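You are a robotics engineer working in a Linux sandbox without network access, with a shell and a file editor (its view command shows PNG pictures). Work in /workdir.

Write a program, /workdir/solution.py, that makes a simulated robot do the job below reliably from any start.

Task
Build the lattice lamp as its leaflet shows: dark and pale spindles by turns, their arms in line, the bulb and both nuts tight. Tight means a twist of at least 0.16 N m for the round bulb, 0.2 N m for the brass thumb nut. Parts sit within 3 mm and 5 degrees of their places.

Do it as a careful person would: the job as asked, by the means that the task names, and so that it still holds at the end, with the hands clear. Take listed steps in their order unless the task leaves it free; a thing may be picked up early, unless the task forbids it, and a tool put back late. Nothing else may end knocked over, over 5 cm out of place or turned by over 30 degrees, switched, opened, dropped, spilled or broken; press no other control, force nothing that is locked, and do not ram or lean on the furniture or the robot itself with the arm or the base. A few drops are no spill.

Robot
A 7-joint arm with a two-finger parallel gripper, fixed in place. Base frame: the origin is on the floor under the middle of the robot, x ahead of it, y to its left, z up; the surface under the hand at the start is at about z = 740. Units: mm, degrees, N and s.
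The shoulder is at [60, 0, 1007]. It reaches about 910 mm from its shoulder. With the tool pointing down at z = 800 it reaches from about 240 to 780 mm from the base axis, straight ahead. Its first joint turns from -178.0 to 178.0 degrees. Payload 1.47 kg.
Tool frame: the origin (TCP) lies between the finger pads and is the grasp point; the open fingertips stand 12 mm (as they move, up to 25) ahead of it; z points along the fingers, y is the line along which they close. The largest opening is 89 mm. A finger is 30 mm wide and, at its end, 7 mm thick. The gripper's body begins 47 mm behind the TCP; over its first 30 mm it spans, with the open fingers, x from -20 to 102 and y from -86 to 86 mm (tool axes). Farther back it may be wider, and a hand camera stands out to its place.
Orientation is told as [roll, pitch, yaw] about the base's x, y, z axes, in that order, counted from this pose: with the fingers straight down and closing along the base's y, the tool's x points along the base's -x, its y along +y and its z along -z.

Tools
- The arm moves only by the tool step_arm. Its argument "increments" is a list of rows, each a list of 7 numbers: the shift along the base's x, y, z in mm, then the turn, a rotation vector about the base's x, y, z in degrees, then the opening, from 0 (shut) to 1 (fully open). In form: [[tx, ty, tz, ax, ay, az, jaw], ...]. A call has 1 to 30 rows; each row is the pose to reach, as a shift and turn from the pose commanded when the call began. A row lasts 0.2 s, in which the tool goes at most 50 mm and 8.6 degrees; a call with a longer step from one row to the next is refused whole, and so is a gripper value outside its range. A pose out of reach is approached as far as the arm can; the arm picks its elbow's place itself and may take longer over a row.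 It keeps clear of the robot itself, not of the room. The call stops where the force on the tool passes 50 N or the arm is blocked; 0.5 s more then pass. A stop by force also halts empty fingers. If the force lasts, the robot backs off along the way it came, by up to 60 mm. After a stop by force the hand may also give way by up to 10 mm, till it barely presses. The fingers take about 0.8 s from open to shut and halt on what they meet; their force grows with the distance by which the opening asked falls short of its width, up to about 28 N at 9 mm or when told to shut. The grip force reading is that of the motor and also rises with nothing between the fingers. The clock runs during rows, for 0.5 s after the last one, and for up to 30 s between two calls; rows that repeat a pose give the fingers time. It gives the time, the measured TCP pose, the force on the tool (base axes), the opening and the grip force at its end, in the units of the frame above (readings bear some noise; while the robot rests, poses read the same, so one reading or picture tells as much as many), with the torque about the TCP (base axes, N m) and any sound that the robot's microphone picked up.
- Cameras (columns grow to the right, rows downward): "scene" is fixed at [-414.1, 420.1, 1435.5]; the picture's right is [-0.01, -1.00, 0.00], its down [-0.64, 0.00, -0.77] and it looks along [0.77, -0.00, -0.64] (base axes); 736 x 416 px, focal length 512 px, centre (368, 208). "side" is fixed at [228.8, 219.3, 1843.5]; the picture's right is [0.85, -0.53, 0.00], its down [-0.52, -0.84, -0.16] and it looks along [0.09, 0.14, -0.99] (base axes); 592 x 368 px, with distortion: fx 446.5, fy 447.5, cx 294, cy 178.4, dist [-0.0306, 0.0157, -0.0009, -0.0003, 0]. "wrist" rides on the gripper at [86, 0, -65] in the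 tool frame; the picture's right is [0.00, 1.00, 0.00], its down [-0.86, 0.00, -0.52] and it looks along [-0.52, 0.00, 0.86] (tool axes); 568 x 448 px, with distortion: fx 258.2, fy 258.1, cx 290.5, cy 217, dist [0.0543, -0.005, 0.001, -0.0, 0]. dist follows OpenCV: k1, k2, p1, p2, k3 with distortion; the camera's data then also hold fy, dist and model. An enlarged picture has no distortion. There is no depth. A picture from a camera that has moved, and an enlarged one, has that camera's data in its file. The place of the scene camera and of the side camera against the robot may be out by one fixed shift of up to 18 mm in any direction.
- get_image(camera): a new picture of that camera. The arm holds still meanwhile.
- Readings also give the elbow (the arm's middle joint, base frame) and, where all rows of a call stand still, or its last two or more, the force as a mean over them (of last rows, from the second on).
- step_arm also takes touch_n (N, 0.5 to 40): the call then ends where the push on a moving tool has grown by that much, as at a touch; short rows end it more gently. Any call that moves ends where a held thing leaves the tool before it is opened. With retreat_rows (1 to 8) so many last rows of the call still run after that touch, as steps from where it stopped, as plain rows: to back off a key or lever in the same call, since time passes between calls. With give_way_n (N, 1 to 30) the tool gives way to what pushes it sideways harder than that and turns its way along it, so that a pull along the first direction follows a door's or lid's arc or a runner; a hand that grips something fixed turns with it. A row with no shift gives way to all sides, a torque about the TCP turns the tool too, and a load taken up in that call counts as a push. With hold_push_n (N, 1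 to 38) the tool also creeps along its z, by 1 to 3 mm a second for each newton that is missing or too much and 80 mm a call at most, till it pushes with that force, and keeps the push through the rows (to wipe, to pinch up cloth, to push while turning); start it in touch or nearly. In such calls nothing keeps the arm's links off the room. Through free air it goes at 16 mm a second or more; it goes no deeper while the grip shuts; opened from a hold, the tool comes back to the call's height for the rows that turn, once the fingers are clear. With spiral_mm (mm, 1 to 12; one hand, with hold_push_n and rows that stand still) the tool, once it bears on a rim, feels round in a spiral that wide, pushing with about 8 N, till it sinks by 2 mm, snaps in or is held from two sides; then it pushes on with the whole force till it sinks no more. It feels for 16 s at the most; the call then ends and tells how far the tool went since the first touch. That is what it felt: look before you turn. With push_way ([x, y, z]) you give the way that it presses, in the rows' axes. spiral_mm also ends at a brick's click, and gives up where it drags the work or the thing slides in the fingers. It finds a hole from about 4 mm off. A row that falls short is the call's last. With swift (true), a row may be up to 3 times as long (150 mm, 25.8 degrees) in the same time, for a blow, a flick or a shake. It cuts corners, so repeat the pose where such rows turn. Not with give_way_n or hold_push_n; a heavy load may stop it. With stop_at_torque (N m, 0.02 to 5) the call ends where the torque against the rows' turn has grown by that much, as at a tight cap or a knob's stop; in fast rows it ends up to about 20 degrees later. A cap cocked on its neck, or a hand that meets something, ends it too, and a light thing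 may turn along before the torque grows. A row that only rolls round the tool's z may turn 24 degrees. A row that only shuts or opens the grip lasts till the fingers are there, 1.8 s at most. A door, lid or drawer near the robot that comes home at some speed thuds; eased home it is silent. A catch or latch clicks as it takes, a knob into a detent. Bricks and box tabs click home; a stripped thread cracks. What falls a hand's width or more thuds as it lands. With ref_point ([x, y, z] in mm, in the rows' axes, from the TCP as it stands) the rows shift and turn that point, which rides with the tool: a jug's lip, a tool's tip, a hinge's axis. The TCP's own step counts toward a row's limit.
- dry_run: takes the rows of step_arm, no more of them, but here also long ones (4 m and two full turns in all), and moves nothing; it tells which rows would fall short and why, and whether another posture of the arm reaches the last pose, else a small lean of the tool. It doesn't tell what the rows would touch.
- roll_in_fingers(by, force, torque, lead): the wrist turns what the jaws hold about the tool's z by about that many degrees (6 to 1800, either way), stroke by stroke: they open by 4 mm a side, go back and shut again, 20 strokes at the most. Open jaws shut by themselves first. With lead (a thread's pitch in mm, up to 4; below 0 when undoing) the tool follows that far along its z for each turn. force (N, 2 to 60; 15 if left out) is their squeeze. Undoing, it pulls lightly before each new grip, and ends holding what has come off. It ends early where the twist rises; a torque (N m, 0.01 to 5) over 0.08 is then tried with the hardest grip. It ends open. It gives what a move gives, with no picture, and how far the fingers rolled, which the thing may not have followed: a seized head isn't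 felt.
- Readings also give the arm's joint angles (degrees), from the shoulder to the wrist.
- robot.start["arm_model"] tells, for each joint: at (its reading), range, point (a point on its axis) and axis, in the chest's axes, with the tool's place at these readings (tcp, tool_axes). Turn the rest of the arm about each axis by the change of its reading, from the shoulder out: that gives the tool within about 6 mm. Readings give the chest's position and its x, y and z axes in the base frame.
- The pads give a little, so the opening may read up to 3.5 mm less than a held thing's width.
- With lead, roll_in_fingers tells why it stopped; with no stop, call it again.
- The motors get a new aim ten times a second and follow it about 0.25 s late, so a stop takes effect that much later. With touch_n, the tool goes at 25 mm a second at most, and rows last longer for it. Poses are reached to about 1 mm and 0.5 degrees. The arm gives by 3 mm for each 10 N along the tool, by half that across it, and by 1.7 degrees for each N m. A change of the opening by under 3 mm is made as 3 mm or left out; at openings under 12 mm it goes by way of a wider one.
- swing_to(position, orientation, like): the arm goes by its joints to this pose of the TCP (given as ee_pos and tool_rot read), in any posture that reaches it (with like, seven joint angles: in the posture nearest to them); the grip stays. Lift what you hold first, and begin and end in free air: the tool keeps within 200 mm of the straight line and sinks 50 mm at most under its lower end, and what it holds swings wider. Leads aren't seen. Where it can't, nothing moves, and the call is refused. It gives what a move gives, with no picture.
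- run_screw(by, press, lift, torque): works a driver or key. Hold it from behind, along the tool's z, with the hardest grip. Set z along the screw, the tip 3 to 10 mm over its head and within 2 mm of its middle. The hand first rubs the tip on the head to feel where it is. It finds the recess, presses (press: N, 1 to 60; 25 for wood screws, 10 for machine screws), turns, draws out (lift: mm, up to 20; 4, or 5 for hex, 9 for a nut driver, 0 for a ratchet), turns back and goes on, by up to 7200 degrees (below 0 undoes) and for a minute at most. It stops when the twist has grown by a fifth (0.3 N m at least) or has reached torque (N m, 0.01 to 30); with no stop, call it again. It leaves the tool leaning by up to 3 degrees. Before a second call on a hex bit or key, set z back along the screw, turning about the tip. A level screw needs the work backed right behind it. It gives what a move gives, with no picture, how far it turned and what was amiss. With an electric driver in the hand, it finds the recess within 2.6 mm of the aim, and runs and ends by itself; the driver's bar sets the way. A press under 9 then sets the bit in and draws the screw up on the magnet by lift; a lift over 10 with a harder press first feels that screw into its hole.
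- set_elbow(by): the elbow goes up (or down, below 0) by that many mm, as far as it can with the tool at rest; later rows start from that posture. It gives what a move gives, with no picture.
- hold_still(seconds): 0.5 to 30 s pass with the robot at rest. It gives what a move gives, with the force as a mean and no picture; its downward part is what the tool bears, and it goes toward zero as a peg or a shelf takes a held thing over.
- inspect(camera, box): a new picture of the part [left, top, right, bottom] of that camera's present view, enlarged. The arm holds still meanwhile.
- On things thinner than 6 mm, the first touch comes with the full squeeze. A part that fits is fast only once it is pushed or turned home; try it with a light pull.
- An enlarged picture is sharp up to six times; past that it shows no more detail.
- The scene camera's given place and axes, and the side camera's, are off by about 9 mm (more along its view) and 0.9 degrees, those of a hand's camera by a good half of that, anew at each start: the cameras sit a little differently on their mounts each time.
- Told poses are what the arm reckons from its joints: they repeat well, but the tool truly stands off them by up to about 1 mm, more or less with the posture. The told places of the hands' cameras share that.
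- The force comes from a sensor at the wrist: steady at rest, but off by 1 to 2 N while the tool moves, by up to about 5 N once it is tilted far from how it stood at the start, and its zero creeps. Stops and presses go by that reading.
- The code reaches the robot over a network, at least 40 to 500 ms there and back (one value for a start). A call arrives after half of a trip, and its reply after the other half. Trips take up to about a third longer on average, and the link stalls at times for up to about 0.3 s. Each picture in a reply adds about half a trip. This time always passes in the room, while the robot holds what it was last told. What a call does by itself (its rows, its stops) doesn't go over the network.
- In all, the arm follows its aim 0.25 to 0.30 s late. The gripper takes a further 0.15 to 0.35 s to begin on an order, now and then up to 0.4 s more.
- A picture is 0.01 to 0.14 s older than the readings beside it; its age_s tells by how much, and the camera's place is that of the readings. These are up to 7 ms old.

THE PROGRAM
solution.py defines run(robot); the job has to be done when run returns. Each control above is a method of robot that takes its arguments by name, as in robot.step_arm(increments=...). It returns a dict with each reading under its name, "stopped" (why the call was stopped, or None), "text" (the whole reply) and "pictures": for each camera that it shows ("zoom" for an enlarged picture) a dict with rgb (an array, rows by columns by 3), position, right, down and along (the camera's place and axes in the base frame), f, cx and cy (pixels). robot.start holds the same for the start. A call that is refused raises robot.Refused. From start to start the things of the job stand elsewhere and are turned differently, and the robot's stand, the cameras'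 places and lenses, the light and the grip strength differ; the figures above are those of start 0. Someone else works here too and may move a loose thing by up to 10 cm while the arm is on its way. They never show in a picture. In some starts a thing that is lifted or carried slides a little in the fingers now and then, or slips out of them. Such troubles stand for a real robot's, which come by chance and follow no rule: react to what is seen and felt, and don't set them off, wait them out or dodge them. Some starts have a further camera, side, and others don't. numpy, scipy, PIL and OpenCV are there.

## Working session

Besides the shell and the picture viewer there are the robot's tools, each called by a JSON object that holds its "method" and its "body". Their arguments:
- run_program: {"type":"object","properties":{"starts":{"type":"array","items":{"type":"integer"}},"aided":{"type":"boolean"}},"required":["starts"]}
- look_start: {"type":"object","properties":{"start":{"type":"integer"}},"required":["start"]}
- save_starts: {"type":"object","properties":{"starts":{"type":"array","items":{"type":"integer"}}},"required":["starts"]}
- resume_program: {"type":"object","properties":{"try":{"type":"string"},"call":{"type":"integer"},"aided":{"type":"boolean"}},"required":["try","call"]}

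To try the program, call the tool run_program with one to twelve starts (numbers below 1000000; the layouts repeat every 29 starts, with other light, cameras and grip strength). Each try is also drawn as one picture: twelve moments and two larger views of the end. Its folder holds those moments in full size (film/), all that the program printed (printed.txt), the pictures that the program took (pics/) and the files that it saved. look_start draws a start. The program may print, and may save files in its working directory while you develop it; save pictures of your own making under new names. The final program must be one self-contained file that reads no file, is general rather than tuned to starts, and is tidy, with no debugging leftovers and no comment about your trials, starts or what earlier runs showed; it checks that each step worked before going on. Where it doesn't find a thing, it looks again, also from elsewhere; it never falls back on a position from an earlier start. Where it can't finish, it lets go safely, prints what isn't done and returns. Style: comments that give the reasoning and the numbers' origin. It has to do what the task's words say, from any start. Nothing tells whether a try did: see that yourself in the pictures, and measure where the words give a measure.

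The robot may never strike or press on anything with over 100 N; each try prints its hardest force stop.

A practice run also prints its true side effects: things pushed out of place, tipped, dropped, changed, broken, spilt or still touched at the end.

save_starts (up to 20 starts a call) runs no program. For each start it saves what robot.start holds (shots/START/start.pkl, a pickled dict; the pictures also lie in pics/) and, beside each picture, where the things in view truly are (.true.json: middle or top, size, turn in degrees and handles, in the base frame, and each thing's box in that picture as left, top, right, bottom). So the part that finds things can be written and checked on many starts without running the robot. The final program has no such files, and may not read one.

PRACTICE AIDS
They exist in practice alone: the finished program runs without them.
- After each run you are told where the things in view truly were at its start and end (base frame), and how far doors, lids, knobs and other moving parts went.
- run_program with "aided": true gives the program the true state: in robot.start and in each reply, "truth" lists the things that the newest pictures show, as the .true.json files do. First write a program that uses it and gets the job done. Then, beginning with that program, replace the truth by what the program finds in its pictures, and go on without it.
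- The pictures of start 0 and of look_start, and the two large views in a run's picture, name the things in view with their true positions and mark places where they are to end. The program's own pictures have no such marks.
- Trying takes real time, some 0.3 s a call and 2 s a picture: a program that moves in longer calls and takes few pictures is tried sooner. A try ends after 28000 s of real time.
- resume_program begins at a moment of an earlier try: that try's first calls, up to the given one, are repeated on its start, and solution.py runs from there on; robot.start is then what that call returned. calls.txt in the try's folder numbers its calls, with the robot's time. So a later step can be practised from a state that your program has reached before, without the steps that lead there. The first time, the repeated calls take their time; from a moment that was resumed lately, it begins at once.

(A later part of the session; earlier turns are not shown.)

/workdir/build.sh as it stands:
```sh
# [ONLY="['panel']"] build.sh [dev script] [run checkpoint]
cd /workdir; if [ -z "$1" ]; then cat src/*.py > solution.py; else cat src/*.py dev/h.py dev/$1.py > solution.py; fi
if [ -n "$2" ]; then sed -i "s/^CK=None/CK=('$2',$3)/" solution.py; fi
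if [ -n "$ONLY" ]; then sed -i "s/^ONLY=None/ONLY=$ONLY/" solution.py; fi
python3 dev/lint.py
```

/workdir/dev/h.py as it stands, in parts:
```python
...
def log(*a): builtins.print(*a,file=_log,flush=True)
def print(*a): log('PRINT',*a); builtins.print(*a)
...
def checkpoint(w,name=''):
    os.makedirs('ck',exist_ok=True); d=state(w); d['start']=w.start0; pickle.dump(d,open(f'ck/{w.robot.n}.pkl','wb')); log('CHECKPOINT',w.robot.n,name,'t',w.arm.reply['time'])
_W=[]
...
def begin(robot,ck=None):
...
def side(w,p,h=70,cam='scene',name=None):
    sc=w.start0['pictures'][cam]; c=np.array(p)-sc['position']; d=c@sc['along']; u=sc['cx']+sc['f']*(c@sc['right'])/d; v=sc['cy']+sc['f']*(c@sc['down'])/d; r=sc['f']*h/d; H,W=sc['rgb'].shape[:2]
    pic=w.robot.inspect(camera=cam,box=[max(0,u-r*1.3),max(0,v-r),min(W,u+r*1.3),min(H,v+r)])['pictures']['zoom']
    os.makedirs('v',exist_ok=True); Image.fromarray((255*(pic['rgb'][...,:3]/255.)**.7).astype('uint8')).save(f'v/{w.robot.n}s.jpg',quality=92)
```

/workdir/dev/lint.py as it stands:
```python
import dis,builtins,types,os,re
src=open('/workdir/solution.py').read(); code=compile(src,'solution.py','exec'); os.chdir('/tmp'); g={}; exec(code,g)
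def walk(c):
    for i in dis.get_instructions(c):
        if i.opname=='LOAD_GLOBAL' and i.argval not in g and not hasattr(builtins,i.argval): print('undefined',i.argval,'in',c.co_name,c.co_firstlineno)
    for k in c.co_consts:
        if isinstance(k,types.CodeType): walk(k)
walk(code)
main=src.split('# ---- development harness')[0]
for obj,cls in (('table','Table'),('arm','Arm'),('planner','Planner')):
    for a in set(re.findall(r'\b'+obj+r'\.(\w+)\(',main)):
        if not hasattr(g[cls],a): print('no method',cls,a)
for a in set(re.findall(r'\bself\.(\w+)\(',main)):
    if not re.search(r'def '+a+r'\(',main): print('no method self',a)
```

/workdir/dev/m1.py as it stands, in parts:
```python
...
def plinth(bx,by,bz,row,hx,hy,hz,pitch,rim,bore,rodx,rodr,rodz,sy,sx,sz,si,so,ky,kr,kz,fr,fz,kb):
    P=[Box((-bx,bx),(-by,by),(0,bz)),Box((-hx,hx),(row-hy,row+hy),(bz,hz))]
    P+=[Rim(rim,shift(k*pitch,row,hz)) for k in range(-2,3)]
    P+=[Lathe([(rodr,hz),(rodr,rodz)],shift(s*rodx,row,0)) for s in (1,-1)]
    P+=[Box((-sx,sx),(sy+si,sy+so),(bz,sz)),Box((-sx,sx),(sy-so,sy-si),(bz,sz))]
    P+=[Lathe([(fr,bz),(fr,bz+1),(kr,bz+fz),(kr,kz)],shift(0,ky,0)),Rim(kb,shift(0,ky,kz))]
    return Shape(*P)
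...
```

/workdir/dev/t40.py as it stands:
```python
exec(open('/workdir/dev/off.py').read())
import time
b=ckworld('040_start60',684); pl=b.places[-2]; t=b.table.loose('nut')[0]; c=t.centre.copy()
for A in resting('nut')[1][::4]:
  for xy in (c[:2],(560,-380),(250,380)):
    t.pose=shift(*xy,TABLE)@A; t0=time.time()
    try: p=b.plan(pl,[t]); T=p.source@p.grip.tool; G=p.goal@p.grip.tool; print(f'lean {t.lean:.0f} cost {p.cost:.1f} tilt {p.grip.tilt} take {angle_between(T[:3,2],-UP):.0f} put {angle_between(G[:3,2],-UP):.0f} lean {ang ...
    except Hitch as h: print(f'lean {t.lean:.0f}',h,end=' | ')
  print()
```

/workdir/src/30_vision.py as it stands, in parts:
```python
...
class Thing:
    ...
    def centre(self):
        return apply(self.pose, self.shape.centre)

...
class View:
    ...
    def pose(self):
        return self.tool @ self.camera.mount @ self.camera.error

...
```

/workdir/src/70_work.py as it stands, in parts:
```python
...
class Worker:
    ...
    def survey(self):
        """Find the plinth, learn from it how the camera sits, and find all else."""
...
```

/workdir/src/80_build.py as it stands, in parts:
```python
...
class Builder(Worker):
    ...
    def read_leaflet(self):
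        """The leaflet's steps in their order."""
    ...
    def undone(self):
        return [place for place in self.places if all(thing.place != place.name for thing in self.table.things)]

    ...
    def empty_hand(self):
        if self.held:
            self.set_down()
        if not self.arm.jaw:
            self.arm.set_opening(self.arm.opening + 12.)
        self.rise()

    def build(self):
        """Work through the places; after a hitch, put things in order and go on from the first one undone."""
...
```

```bash
cd /workdir && cat >> dev/t40.py <<'EOF'
print([(o.kind,o.centre.round()) for o in b.table.things if np.linalg.norm(o.centre[:2]-(560,-380))<200])
EOF
python3 dev/t40.py | tail -1; cat > dev/x17.py <<'EOF'
# full run with injected drops (the fingers open at a random moment soon after the lift)
CK=None
ONLY=None
PATIENCE=7
class Dropper:
    def __init__(s,robot): s.r=robot; s.start=robot.start; s.Refused=robot.Refused; s.left=None
    def __getattr__(s,name): return getattr(s.r,name)
    def step_arm(s,increments,**k):
        w=_W[0]
        if s.left is not None and w.held:
            if len(increments)>=s.left:
                rows=[list(r) for r in increments[:s.left+3]]
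                for r in rows[s.left-1:]: r[6]=min(1.,(w.grip.width+14)/89)
                s.r.step_arm(increments=rows); s.left=None; w.robot.n+=1
                r=dict(s.r.step_arm(increments=[[0,0,0,0,0,0,0.]])); r['stopped']='the held thing left the tool'; log('PRINT DROPPED',w.held.kind,r['ee_pos']); return r
            s.left-=len(increments)
        return s.r.step_arm(increments=increments,**k)
def run(robot):
    d=Dropper(robot); w=begin(d,CK)
    rng=np.random.default_rng(int(abs(w.start0['ee_pos'][0])*10))
    try:
        if not CK: w.survey()
        w.read_leaflet()
        if ONLY: w.places=[p for p in w.places if any(k in p.name for k in ONLY)]
        names=[p.name for p in w.places if p.kind not in('nut','panel','bulb')]
        todo=[] if CK else list(rng.choice(names,3,replace=False))+['left nut','right nut']+['bulb']*(rng.random()<.5)
        old=w.fetch
        def fetch(place):
            if place.name in todo: todo.remove(place.name); d.left=int(rng.integers(7,26))
            return old(place)
        w.fetch=fetch
        w.build(); checkpoint(w,'end'); w.empty_hand()
    except Exception as e:
        log('FAIL',repr(e),[f'{f.name}:{f.lineno}' for f in traceback.extract_tb(e.__traceback__) if f.name!='new']); checkpoint(w,'fail')
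        side(w,w.arm.pose[:3,3],70)
    print('undone',[p.name for p in w.undone()],[t.place for t in w.askew])
    side(w,w.table.plinth.centre,140)
EOF
bash build.sh x17; cp -r src src_bak_1010
```

```text
[('rack', array([ 471., -350.,  750.])), ('panel', array([ 580., -272.,  828.])), ('stand', array([ 578., -272.,  757.]))]
```

{"method": "run_program", "body": {"starts": [1,4,6,10,14], "aided": true}}

```text
start 1: the program ran to its end; ended at 4139 s after 2016 calls; force stops 0; side effects: lat spindle is still touched; picture: runs/042_start1/film.png
truly, at the start (base frame, mm): weighted lamp plinth middle [446.0, 311.0, 845.0], turned 57.0 degrees; dark spindle middle [161.0, 766.0, 780.0], turned -4.0 degrees; dark spindle middle [224.0, 646.0, 791.0], turned -45.0 degrees; dark spindle middle [258.0, 612.0, 791.0], turned -45.0 degrees; dark spindle middle [356.0, 605.0, 780.0], turned -82.0 degrees; dark spindle middle [326.0, 544.0, 791.0], turned -45.0 degrees; pale spindle middle [484.0, 150.0, 780.0], turned -77.0 degrees; pale spindle middle [520.0, 119.0, 780.0], turned -139.0 degrees; pale spindle middle [608.0, 113.0, 791.0], turned -45.0 degrees; pale spindle middle [642.0, 79.0, 791.0], turned -45.0 degrees; pale spindle middle [725.0, -11.0, 780.0], turned 87.0 degrees; bored post middle [299.0, 689.0, 771.0], turned -124.0 degrees; bored post middle [115.0, 527.0, 771.0], turned -176.0 degrees; bored post middle [114.0, 664.0, 771.0], turned -149.0 degrees; bored post middle [68.0, 594.0, 771.0], turned -170.0 degrees; middle rail middle [128.0, 353.0, 750.0], turned -40.0 degrees
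truly, at the end (base frame, mm): weighted lamp plinth middle [445.0, 312.0, 845.0], turned 57.0 degrees; dark spindle middle [491.0, 304.0, 895.0], turned -106.0 degrees; dark spindle middle [442.0, 228.0, 813.0], turned 59.0 degrees; dark spindle middle [520.0, 349.0, 813.0], turned -124.0 degrees; dark spindle middle [481.0, 288.0, 813.0], turned -123.0 degrees; dark spindle middle [386.0, 417.0, 749.0], turned 151.0 degrees; pale spindle middle [36.0, 196.0, 749.0], turned 125.0 degrees; pale spindle middle [474.0, 283.0, 896.0], turned -70.0 degrees; pale spindle middle [461.0, 258.0, 813.0], turned -122.0 degrees; pale spindle middle [515.0, 344.0, 896.0], turned -129.0 degrees; pale spindle middle [501.0, 318.0, 813.0], turned -117.0 degrees; bored post middle [538.0, 375.0, 895.0], turned -118.0 degrees; bored post middle [425.0, 202.0, 813.0], turned 166.0 degrees; bored post middle [424.0, 202.0, 895.0], turned -152.0 degrees; bored post middle [538.0, 374.0, 813.0], turned 173.0 degrees; middle rail middle [481.0, 288.0, 854.0], turned 57.0 degrees
lower spindle 5: the part slipped out
upper spindle 4: the part slipped out
upper spindle 3: the part slipped out
upper spindle 5: the part is not where it was
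upper spindle 5: no such part is to be seen
upper spindle 5: no such part is to be seen
upper spindle 5: no such part is to be seen
upper spindle 5: no such part is to be seen
upper spindle 5: no such part is to be seen
upper spindle 5: no such part is to be seen
undone ['upper spindle 5', 'upper spindle 1', 'upper spindle 4', 'upper spindle 3', 'upper spindle 2', 'top rail', 'left nut', 'right nut', 'panel'] []

start 4: the program ran to its end; ended at 1242 s after 725 calls; force stops 0; side effects: none; picture: runs/042_start4/film.png
truly, at the start (base frame, mm): weighted lamp plinth middle [511.0, 197.0, 845.0], turned -43.0 degrees; dark spindle middle [351.0, 648.0, 780.0], turned 167.0 degrees; dark spindle middle [331.0, 527.0, 791.0], turned -44.0 degrees; dark spindle middle [390.0, 577.0, 780.0], turned -111.0 degrees; dark spindle middle [400.0, 461.0, 791.0], turned -44.0 degrees; dark spindle middle [513.0, 440.0, 780.0], turned 1.0 degrees; pale spindle middle [665.0, 77.0, 791.0], turned -43.0 degrees; pale spindle middle [638.0, -28.0, 780.0], turned 155.0 degrees; pale spindle middle [734.0, 11.0, 791.0], turned -43.0 degrees; pale spindle middle [769.0, -22.0, 791.0], turned -43.0 degrees; pale spindle middle [787.0, -149.0, 780.0], turned -170.0 degrees; bored post middle [134.0, 520.0, 771.0], turned 63.0 degrees; bored post middle [460.0, 505.0, 771.0], turned 4.0 degrees; bored post middle [269.0, 646.0, 771.0], turned -31.0 degrees; bored post middle [258.0, 502.0, 751.0], turned 129.0 degrees; middle rail middle [142.0, 379.0, 750.0], turned 150.0 degrees
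truly, at the end (base frame, mm): weighted lamp plinth middle [511.0, 198.0, 845.0], turned -43.0 degrees; dark spindle middle [351.0, 648.0, 780.0], turned 167.0 degrees; dark spindle middle [535.0, 117.0, 813.0], turned 137.0 degrees; dark spindle middle [390.0, 577.0, 780.0], turned -111.0 degrees; dark spindle middle [430.0, 216.0, 813.0], turned 137.0 degrees; dark spindle middle [482.0, 167.0, 813.0], turned -43.0 degrees; pale spindle middle [509.0, 142.0, 813.0], turned 137.0 degrees; pale spindle middle [638.0, -28.0, 780.0], turned 155.0 degrees; pale spindle middle [456.0, 192.0, 813.0], turned 137.0 degrees; pale spindle middle [769.0, -22.0, 791.0], turned -43.0 degrees; pale spindle middle [787.0, -149.0, 780.0], turned -170.0 degrees; bored post middle [407.0, 237.0, 813.0], turned 19.0 degrees; bored post middle [440.0, 540.0, 751.0], turned -159.0 degrees; bored post middle [421.0, 511.0, 751.0], turned -148.0 degrees; bored post middle [557.0, 97.0, 813.0], turned 38.0 degrees; middle rail middle [483.0, 167.0, 854.0], turned 137.0 degrees
lower right post: the part slipped out
lower right post: the part is not where it was
upper left post: no grip has room
upper left post: no grip has room
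upper left post: no grip has room
upper left post: no grip has room
upper left post: no grip has room
upper left post: no grip has room
upper left post: no grip has room
undone ['upper left post', 'upper right post', 'upper spindle 5', 'upper spindle 1', 'upper spindle 4', 'upper spindle 3', 'upper spindle 2', 'top rail', 'left nut', 'right nut', 'panel'] []

start 6: the program ran to its end; ended at 4211 s after 2329 calls; force stops 0; side effects: none; picture: runs/042_start6/film.png
truly, at the start (base frame, mm): weighted lamp plinth middle [439.0, 363.0, 845.0], turned -39.0 degrees; dark spindle middle [275.0, 794.0, 780.0], turned -102.0 degrees; dark spindle middle [257.0, 694.0, 791.0], turned -49.0 degrees; dark spindle middle [354.0, 716.0, 780.0], turned -40.0 degrees; dark spindle middle [409.0, 682.0, 780.0], turned -177.0 degrees; dark spindle middle [455.0, 558.0, 780.0], turned -68.0 degrees; pale spindle middle [576.0, 221.0, 791.0], turned -46.0 degrees; pale spindle middle [609.0, 186.0, 791.0], turned -46.0 degrees; pale spindle middle [579.0, 118.0, 780.0], turned -162.0 degrees; pale spindle middle [676.0, 117.0, 791.0], turned -46.0 degrees; pale spindle middle [706.0, -33.0, 780.0], turned 145.0 degrees; bored post middle [90.0, 620.0, 771.0], turned -60.0 degrees; bored post middle [232.0, 536.0, 783.0], turned 141.0 degrees; bored post middle [240.0, 479.0, 771.0], turned -166.0 degrees; bored post middle [547.0, 456.0, 771.0], turned 67.0 degrees; middle rail middle [139.0, 487.0, 750.0], turned -49.0 degrees
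truly, at the end (base frame, mm): weighted lamp plinth middle [439.0, 363.0, 845.0], turned -39.0 degrees; dark spindle middle [412.0, 330.0, 813.0], turned -39.0 degrees; dark spindle middle [468.0, 285.0, 813.0], turned 141.0 degrees; dark spindle middle [439.0, 307.0, 895.0], turned -39.0 degrees; dark spindle middle [356.0, 375.0, 813.0], turned -39.0 degrees; dark spindle middle [417.0, 409.0, 773.0], turned -136.0 degrees; pale spindle middle [356.0, 375.0, 895.0], turned -39.0 degrees; pale spindle middle [411.0, 330.0, 895.0], turned -39.0 degrees; pale spindle middle [384.0, 353.0, 813.0], turned 141.0 degrees; pale spindle middle [468.0, 285.0, 895.0], turned -39.0 degrees; pale spindle middle [440.0, 307.0, 813.0], turned -39.0 degrees; bored post middle [332.0, 394.0, 813.0], turned -84.0 degrees; bored post middle [332.0, 395.0, 895.0], turned 144.0 degrees; bored post middle [493.0, 265.0, 895.0], turned 0.0 degrees; bored post middle [492.0, 265.0, 813.0], turned 55.0 degrees; middle rail middle [412.0, 330.0, 854.0], turned -39.0 degrees
lower spindle 1: the part slipped out
lower spindle 3: the part slipped out
lower spindle 2: the part slipped out
upper right post: the part slipped out
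upper spindle 2: no such part is to be seen
upper spindle 2: no such part is to be seen
upper spindle 2: stopped in row 9: the arm was blocked (arm near the robot's body); the commanded pose is now the measured one
upper spindle 2: stopped in row 2: the arm was blocked (arm near the robot's body); the commanded pose is now the measured one
upper spindle 2: no such part is to be seen
upper spindle 2: no such part is to be seen
upper spindle 2: no such part is to be seen
undone ['upper spindle 2', 'top rail', 'left nut', 'right nut', 'panel'] []

start 10: the program ran to its end; ended at 1245 s after 731 calls; force stops 0; side effects: none; picture: runs/042_start10/film.png
truly, at the start (base frame, mm): weighted lamp plinth middle [583.0, 282.0, 845.0], turned -137.0 degrees; dark spindle middle [376.0, 677.0, 780.0], turned 132.0 degrees; dark spindle middle [438.0, 619.0, 780.0], turned 174.0 degrees; dark spindle middle [397.0, 523.0, 791.0], turned -52.0 degrees; dark spindle middle [426.0, 485.0, 791.0], turned -52.0 degrees; dark spindle middle [489.0, 537.0, 780.0], turned -5.0 degrees; pale spindle middle [734.0, 95.0, 791.0], turned -50.0 degrees; pale spindle middle [670.0, 32.0, 780.0], turned 107.0 degrees; pale spindle middle [661.0, -22.0, 780.0], turned -27.0 degrees; pale spindle middle [827.0, -14.0, 791.0], turned -50.0 degrees; pale spindle middle [858.0, -51.0, 791.0], turned -50.0 degrees; bored post middle [232.0, 646.0, 771.0], turned 76.0 degrees; bored post middle [173.0, 532.0, 783.0], turned 122.0 degrees; bored post middle [289.0, 204.0, 771.0], turned 88.0 degrees; bored post middle [407.0, 308.0, 771.0], turned -65.0 degrees; middle rail middle [174.0, 424.0, 750.0], turned 139.0 degrees
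truly, at the end (base frame, mm): weighted lamp plinth middle [583.0, 282.0, 845.0], turned -137.0 degrees; dark spindle middle [376.0, 677.0, 780.0], turned 132.0 degrees; dark spindle middle [554.0, 313.0, 813.0], turned -137.0 degrees; dark spindle middle [544.0, 393.0, 758.0], turned -127.0 degrees; dark spindle middle [607.0, 362.0, 813.0], turned -137.0 degrees; dark spindle middle [501.0, 264.0, 813.0], turned -137.0 degrees; pale spindle middle [734.0, 95.0, 791.0], turned -50.0 degrees; pale spindle middle [581.0, 338.0, 813.0], turned -137.0 degrees; pale spindle middle [528.0, 289.0, 813.0], turned 43.0 degrees; pale spindle middle [827.0, -14.0, 791.0], turned -50.0 degrees; pale spindle middle [858.0, -51.0, 791.0], turned -50.0 degrees; bored post middle [629.0, 383.0, 895.0], turned 79.0 degrees; bored post middle [261.0, 457.0, 763.0], turned 106.0 degrees; bored post middle [478.0, 244.0, 813.0], turned 81.0 degrees; bored post middle [629.0, 383.0, 813.0], turned 177.0 degrees; middle rail middle [554.0, 313.0, 854.0], turned -137.0 degrees
lower spindle 3: the part slipped out
upper right post: the part slipped out
upper right post: no grip has room
upper right post: no grip has room
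upper right post: no grip has room
upper right post: no grip has room
upper right post: no grip has room
upper right post: no grip has room
undone ['upper right post', 'upper spindle 1', 'upper spindle 5', 'upper spindle 2', 'upper spindle 3', 'upper spindle 4', 'top rail', 'left nut', 'right nut', 'panel'] []

start 14: the program ran to its end; ended at 1566 s after 1028 calls; force stops 0; side effects: none; picture: runs/042_start14/film.png
truly, at the start (base frame, mm): weighted lamp plinth middle [575.0, 287.0, 845.0], turned -38.0 degrees; dark spindle middle [252.0, 663.0, 780.0], turned 6.0 degrees; dark spindle middle [351.0, 696.0, 780.0], turned -144.0 degrees; dark spindle middle [445.0, 644.0, 780.0], turned 153.0 degrees; dark spindle middle [443.0, 509.0, 791.0], turned -46.0 degrees; dark spindle middle [510.0, 541.0, 780.0], turned 162.0 degrees; pale spindle middle [678.0, 99.0, 791.0], turned -36.0 degrees; pale spindle middle [717.0, 71.0, 791.0], turned -36.0 degrees; pale spindle middle [756.0, 43.0, 791.0], turned -36.0 degrees; pale spindle middle [794.0, 15.0, 791.0], turned -36.0 degrees; pale spindle middle [919.0, 1.0, 780.0], turned 162.0 degrees; bored post middle [308.0, 583.0, 764.0], turned -29.0 degrees; bored post middle [292.0, 412.0, 771.0], turned 31.0 degrees; bored post middle [466.0, 209.0, 771.0], turned -105.0 degrees; bored post middle [658.0, 385.0, 771.0], turned -109.0 degrees; middle rail middle [287.0, 278.0, 750.0], turned 135.0 degrees
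truly, at the end (base frame, mm): weighted lamp plinth middle [575.0, 287.0, 845.0], turned -38.0 degrees; dark spindle middle [252.0, 663.0, 780.0], turned 6.0 degrees; dark spindle middle [351.0, 696.0, 780.0], turned -144.0 degrees; dark spindle middle [445.0, 644.0, 780.0], turned 153.0 degrees; dark spindle middle [443.0, 509.0, 791.0], turned -46.0 degrees; dark spindle middle [510.0, 541.0, 780.0], turned 162.0 degrees; pale spindle middle [678.0, 99.0, 791.0], turned -36.0 degrees; pale spindle middle [717.0, 71.0, 791.0], turned -36.0 degrees; pale spindle middle [756.0, 43.0, 791.0], turned -36.0 degrees; pale spindle middle [794.0, 15.0, 791.0], turned -36.0 degrees; pale spindle middle [919.0, 1.0, 780.0], turned 162.0 degrees; bored post middle [308.0, 583.0, 764.0], turned -29.0 degrees; bored post middle [292.0, 412.0, 771.0], turned 31.0 degrees; bored post middle [466.0, 209.0, 771.0], turned -105.0 degrees; bored post middle [658.0, 385.0, 771.0], turned -109.0 degrees; middle rail middle [287.0, 278.0, 750.0], turned 135.0 degrees
bulb: the part slipped out
bulb: the part is not where it was
bulb: no such part is to be seen
bulb: no such part is to be seen
bulb: no such part is to be seen
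bulb: no such part is to be seen
bulb: no such part is to be seen
undone ['bulb', 'lower left post', 'lower right post', 'lower spindle 5', 'lower spindle 1', 'lower spindle 4', 'lower spindle 3', 'lower spindle 2', 'middle rail', 'upper left post', 'upper right post', 'upper spindle 5', 'upper spindle 1', 'upper spindle 4', 'upper spindle 3', 'upper spindle 2', 'top rail', 'left nut', 'right nut', 'panel'] []
```

```bash
cd /workdir; for s in 4 10 14; do echo "== $s"; grep -v "^  #" runs/042_start$s/log.txt | sed -n '/DROPPED/,$p' | grep "^PRINT\|^+\|^recog\|^  rej\|^look\|^plan" | uniq | cut -c1-200 | head -24; done
```

```text
== 4
PRINT DROPPED post [474.3, 441.6, 891.8]
PRINT lower right post: the part slipped out
recognise 6s missing {'post': 1} gone []
+ post 0.35/0.70 [451.2, 510.3, 751.8, -109.3, 90.0, 0.8] TRUE [-0.6, 0.6, -0.9] tilt 90 vs 90.0
  rejected [('post', 0.06, [268.0, 338.0, 766.0]), ('post', 0.06, [237.0, 339.0, 766.0]), ('post', 0.05, [423.0, 502.0, 760.0])]
recognise 7s missing {'post': 1} gone []
  rejected [('post', 0.02, [168.0, 232.0, 752.0]), ('post', 0.02, [218.0, 202.0, 767.0]), ('post', 0.02, [249.0, 470.0, 766.0])]
recognise 6s missing {} gone []
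+ post 0.29/0.67 [437.4, 484.7, 751.7, -176.1, 90.0, -54.5] TRUE [-0.1, -0.1, -0.8] tilt 90 vs 90.0
  rejected [('post', 0.03, [399.0, 572.0, 766.0]), ('post', 0.02, [527.0, 428.0, 760.0]), ('post', 0.02, [286.0, 503.0, 766.0])]
plan lower right post cost 3.5 tilt 45 final True take [230.1, 484.6, 783.7, 162.9, -30.2, 51.8] put [562.6, 78.0, 840.6, -179.9, 45.0, -73.1] 0.2s
look 222 post 0.45/443 [-1.2, -0.1, -3.1, -0.2, -0.4, -1.8] TRUE [8.9, 6.1, -5.3] tilt 90 vs 77.0
PRINT lower right post: the part is not where it was
recognise 7s missing {'post': 1} gone []
  rejected [('post', 0.08, [250.0, 494.0, 752.0]), ('post', 0.07, [39.0, 651.0, 765.0]), ('post', 0.05, [299.0, 263.0, 764.0])]
recognise 3s missing {'post': 1} gone []
  rejected [('post', 0.08, [245.0, 492.0, 752.0]), ('post', 0.04, [215.0, 363.0, 766.0]), ('post', 0.03, [374.0, 547.0, 771.0])]
recognise 3s missing {'post': 1} gone []
  rejected [('post', 0.01, [104.0, 746.0, 766.0]), ('post', 0.01, [23.0, 660.0, 771.0]), ('post', 0.01, [14.0, 668.0, 760.0])]
recognise 4s missing {'post': 1} gone []
  rejected [('post', 0.03, [431.0, 185.0, 793.0]), ('post', 0.03, [353.0, 130.0, 771.0]), ('post', 0.01, [268.0, 148.0, 766.0])]
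recognise 10s missing {'post': 1} gone []
  rejected [('post', 0.1, [250.0, 495.0, 756.0]), ('post', 0.1, [266.0, 509.0, 752.0]), ('post', 0.04, [915.0, -286.0, 759.0])]
recognise 3s missing {} gone []
== 10
PRINT DROPPED dark spindle [507.2, 394.6, 901.7]
PRINT lower spindle 3: the part slipped out
recognise 10s missing {} gone []
+ dark spindle 0.24/0.60 [514.0, 417.0, 745.5, 71.6, -3.5, 52.7] TRUE [0.3, -0.4, -0.1] tilt 72 vs 71.6 yaw 0.3
  rejected [('dark spindle', 0.03, [439.0, 622.0, 761.0]), ('dark spindle', 0.03, [423.0, 199.0, 760.0]), ('dark spindle', 0.03, [393.0, 184.0, 748.0])]
plan lower spindle 3 cost 3.4 tilt -10 final True take [434.9, 620.8, 800.7, -180.0, -10.0, -4.2] put [551.2, 311.2, 834.0, -180.0, -10.1, 42.8] 0.3s
look 340 dark spindle 0.89/448 [0.2, -0.3, 0.4, 0.1, -0.1, -1.9] TRUE [-0.6, -1.2, -0.4] tilt 0 vs 0.2 yaw 0.1
plan lower spindle 3 cost 0.9 tilt -10 final True take [434.9, 620.5, 801.1, -179.9, -10.1, -6.1] put [551.2, 311.2, 834.0, -180.0, -10.1, 42.8] 0.0s
plan lower spindle 4 cost 1.9 tilt 0 final True take [661.9, -21.2, 795.1, 180.0, 0.0, -27.7] put [527.8, 289.0, 828.2, -180.0, -0.1, 42.7] 0.4s
look 368 pale spindle 0.90/503 [-0.0, -0.4, 0.4, 0.1, -0.1, 1.2] TRUE [-0.8, -0.3, -0.5] tilt 0 vs 0.1 yaw -0.5
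plan lower spindle 4 cost -0.6 tilt 0 final True take [661.8, -21.7, 795.5, -179.9, -0.0, -26.5] put [527.8, 289.0, 828.2, -180.0, -0.1, 42.7] 0.0s
plan middle rail cost 1.6 tilt -15 final True take [180.0, 419.4, 771.1, -180.0, -15.0, -40.5] put [560.5, 319.2, 875.3, -180.0, -15.1, 42.7] 0.0s
look 408 middle rail 0.61/394 [0.3, -0.5, 0.2, -0.0, -0.0, -0.1] TRUE [0.2, -0.5, -0.2] tilt 0 vs 0.0 yaw -0.4
plan middle rail cost -1.0 tilt -15 final True take [180.3, 418.9, 771.3, -180.0, -15.0, -40.6] put [560.5, 319.2, 875.3, -180.0, -15.1, 42.7] 0.0s
plan upper left post cost 0.2 tilt -10 final True take [230.5, 646.1, 792.8, -180.0, -10.0, 45.0] put [628.6, 382.0, 917.3, -180.0, -10.1, 42.7] 0.2s
look 437 post 0.92/604 [0.5, -0.0, 0.9, 0.1, -0.1, 0.1] TRUE [0.0, -1.1, -0.9] tilt 0 vs 0.1
plan upper left post cost -2.3 tilt -10 final True take [231.0, 645.9, 793.7, -180.0, -10.1, 45.1] put [628.6, 382.0, 917.3, -180.0, -10.1, 42.7] 0.1s
plan upper right post cost 0.2 tilt 0 final True take [172.8, 532.7, 804.9, -180.0, -0.0, 45.0] put [477.3, 242.8, 917.0, -180.0, -0.1, 42.8] 0.1s
look 465 post 0.92/620 [0.4, 0.2, 0.7, 0.1, -0.0, 0.0] TRUE [-0.2, -0.8, -0.7] tilt 0 vs 0.1
plan upper right post cost -2.3 tilt 0 final True take [173.3, 532.8, 805.7, -179.9, -0.1, 45.0] put [477.3, 242.8, 917.0, -180.0, -0.1, 42.8] 0.1s
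PRINT DROPPED post [329.3, 444.6, 892.5]
PRINT upper right post: the part slipped out
recognise 6s missing {'post': 1} gone []
  rejected [('post', 0.19, [259.0, 457.0, 760.0]), ('post', 0.07, [409.0, 209.0, 760.0]), ('post', 0.04, [567.0, 398.0, 771.0])]
== 14
PRINT DROPPED bulb [693.2, -102.9, 863.3]
PRINT bulb: the part slipped out
recognise 1s missing {'bulb': 1} gone []
  rejected [('bulb', 0.04, [760.0, -143.0, 758.0]), ('bulb', 0.02, [745.0, -135.0, 784.0]), ('bulb', 0.01, [756.0, -118.0, 784.0])]
recognise 1s missing {'bulb': 1} gone []
  rejected [('bulb', 0.04, [762.0, -131.0, 758.0]), ('bulb', 0.02, [743.0, -137.0, 784.0])]
recognise 4s missing {} gone []
+ bulb 0.24/0.56 [804.2, -157.4, 745.0, -1.7, 70.4, 150.9] 
  rejected [('bulb', 0.01, [807.0, -354.0, 758.0]), ('bulb', 0.01, [844.0, -360.0, 784.0]), ('bulb', 0.01, [785.0, -335.0, 758.0])]
plan bulb cost 6.0 tilt 36 final False take [751.1, -130.1, 773.3, -179.3, -34.4, -27.9] put [693.4, -109.3, 811.2, 180.0, 36.0, -90.0] 0.1s
look 192 bulb 0.39/298 [-5.6, -7.4, 0.2, -0.3, 0.2, -11.2] 
PRINT bulb: the part is not where it was
recognise 1s missing {'bulb': 1} gone []
  rejected [('bulb', 0.13, [773.0, -135.0, 758.0]), ('bulb', 0.01, [748.0, -127.0, 784.0])]
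recognise 1s missing {'bulb': 1} gone []
  rejected [('bulb', 0.04, [763.0, -144.0, 758.0]), ('bulb', 0.02, [752.0, -150.0, 784.0]), ('bulb', 0.02, [749.0, -117.0, 784.0])]
recognise 3s missing {'bulb': 1} gone []
  rejected [('bulb', 0.21, [772.0, -141.0, 758.0]), ('bulb', 0.06, [746.0, -134.0, 784.0]), ('bulb', 0.01, [834.0, -358.0, 784.0])]
recognise 1s missing {'bulb': 1} gone []
  rejected [('bulb', 0.04, [765.0, -126.0, 758.0]), ('bulb', 0.02, [755.0, -117.0, 784.0]), ('bulb', 0.02, [755.0, -155.0, 784.0])]
recognise 1s missing {'bulb': 1} gone []
  rejected [('bulb', 0.0, [904.0, -307.0, 784.0]), ('bulb', 0.0, [931.0, -278.0, 758.0]), ('bulb', 0.0, [937.0, -242.0, 758.0])]
recognise 1s missing {'bulb': 1} gone []
  rejected [('bulb', 0.0, [702.0, 721.0, 758.0]), ('bulb', 0.0, [714.0, 726.0, 784.0])]
```

```bash
cd /workdir; wc -l src/*.py; cat build.sh; ls runs | tail -20
```

```text
   230 src/10_shapes.py
   100 src/20_models.py
   307 src/30_vision.py
   350 src/40_search.py
   114 src/45_grips.py
   181 src/50_arm.py
   241 src/60_plan.py
   364 src/70_work.py
   411 src/80_build.py
  2298 total
# [ONLY="['panel']"] build.sh [dev script] [run checkpoint]
cd /workdir; if [ -z "$1" ]; then cat src/*.py > solution.py; else cat src/*.py dev/h.py dev/$1.py > solution.py; fi
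if [ -n "$2" ]; then sed -i "s/^CK=None/CK=('$2',$3)/" solution.py; fi
if [ -n "$ONLY" ]; then sed -i "s/^ONLY=None/ONLY=$ONLY/" solution.py; fi
python3 dev/lint.py
037_start36
037_start37
037_start58
038_start20
038_start21
038_start22
038_start23
038_start24
039_start20
040_start25
040_start26
040_start27
040_start28
040_start60
041_start27
042_start1
042_start10
042_start14
042_start4
042_start6
```

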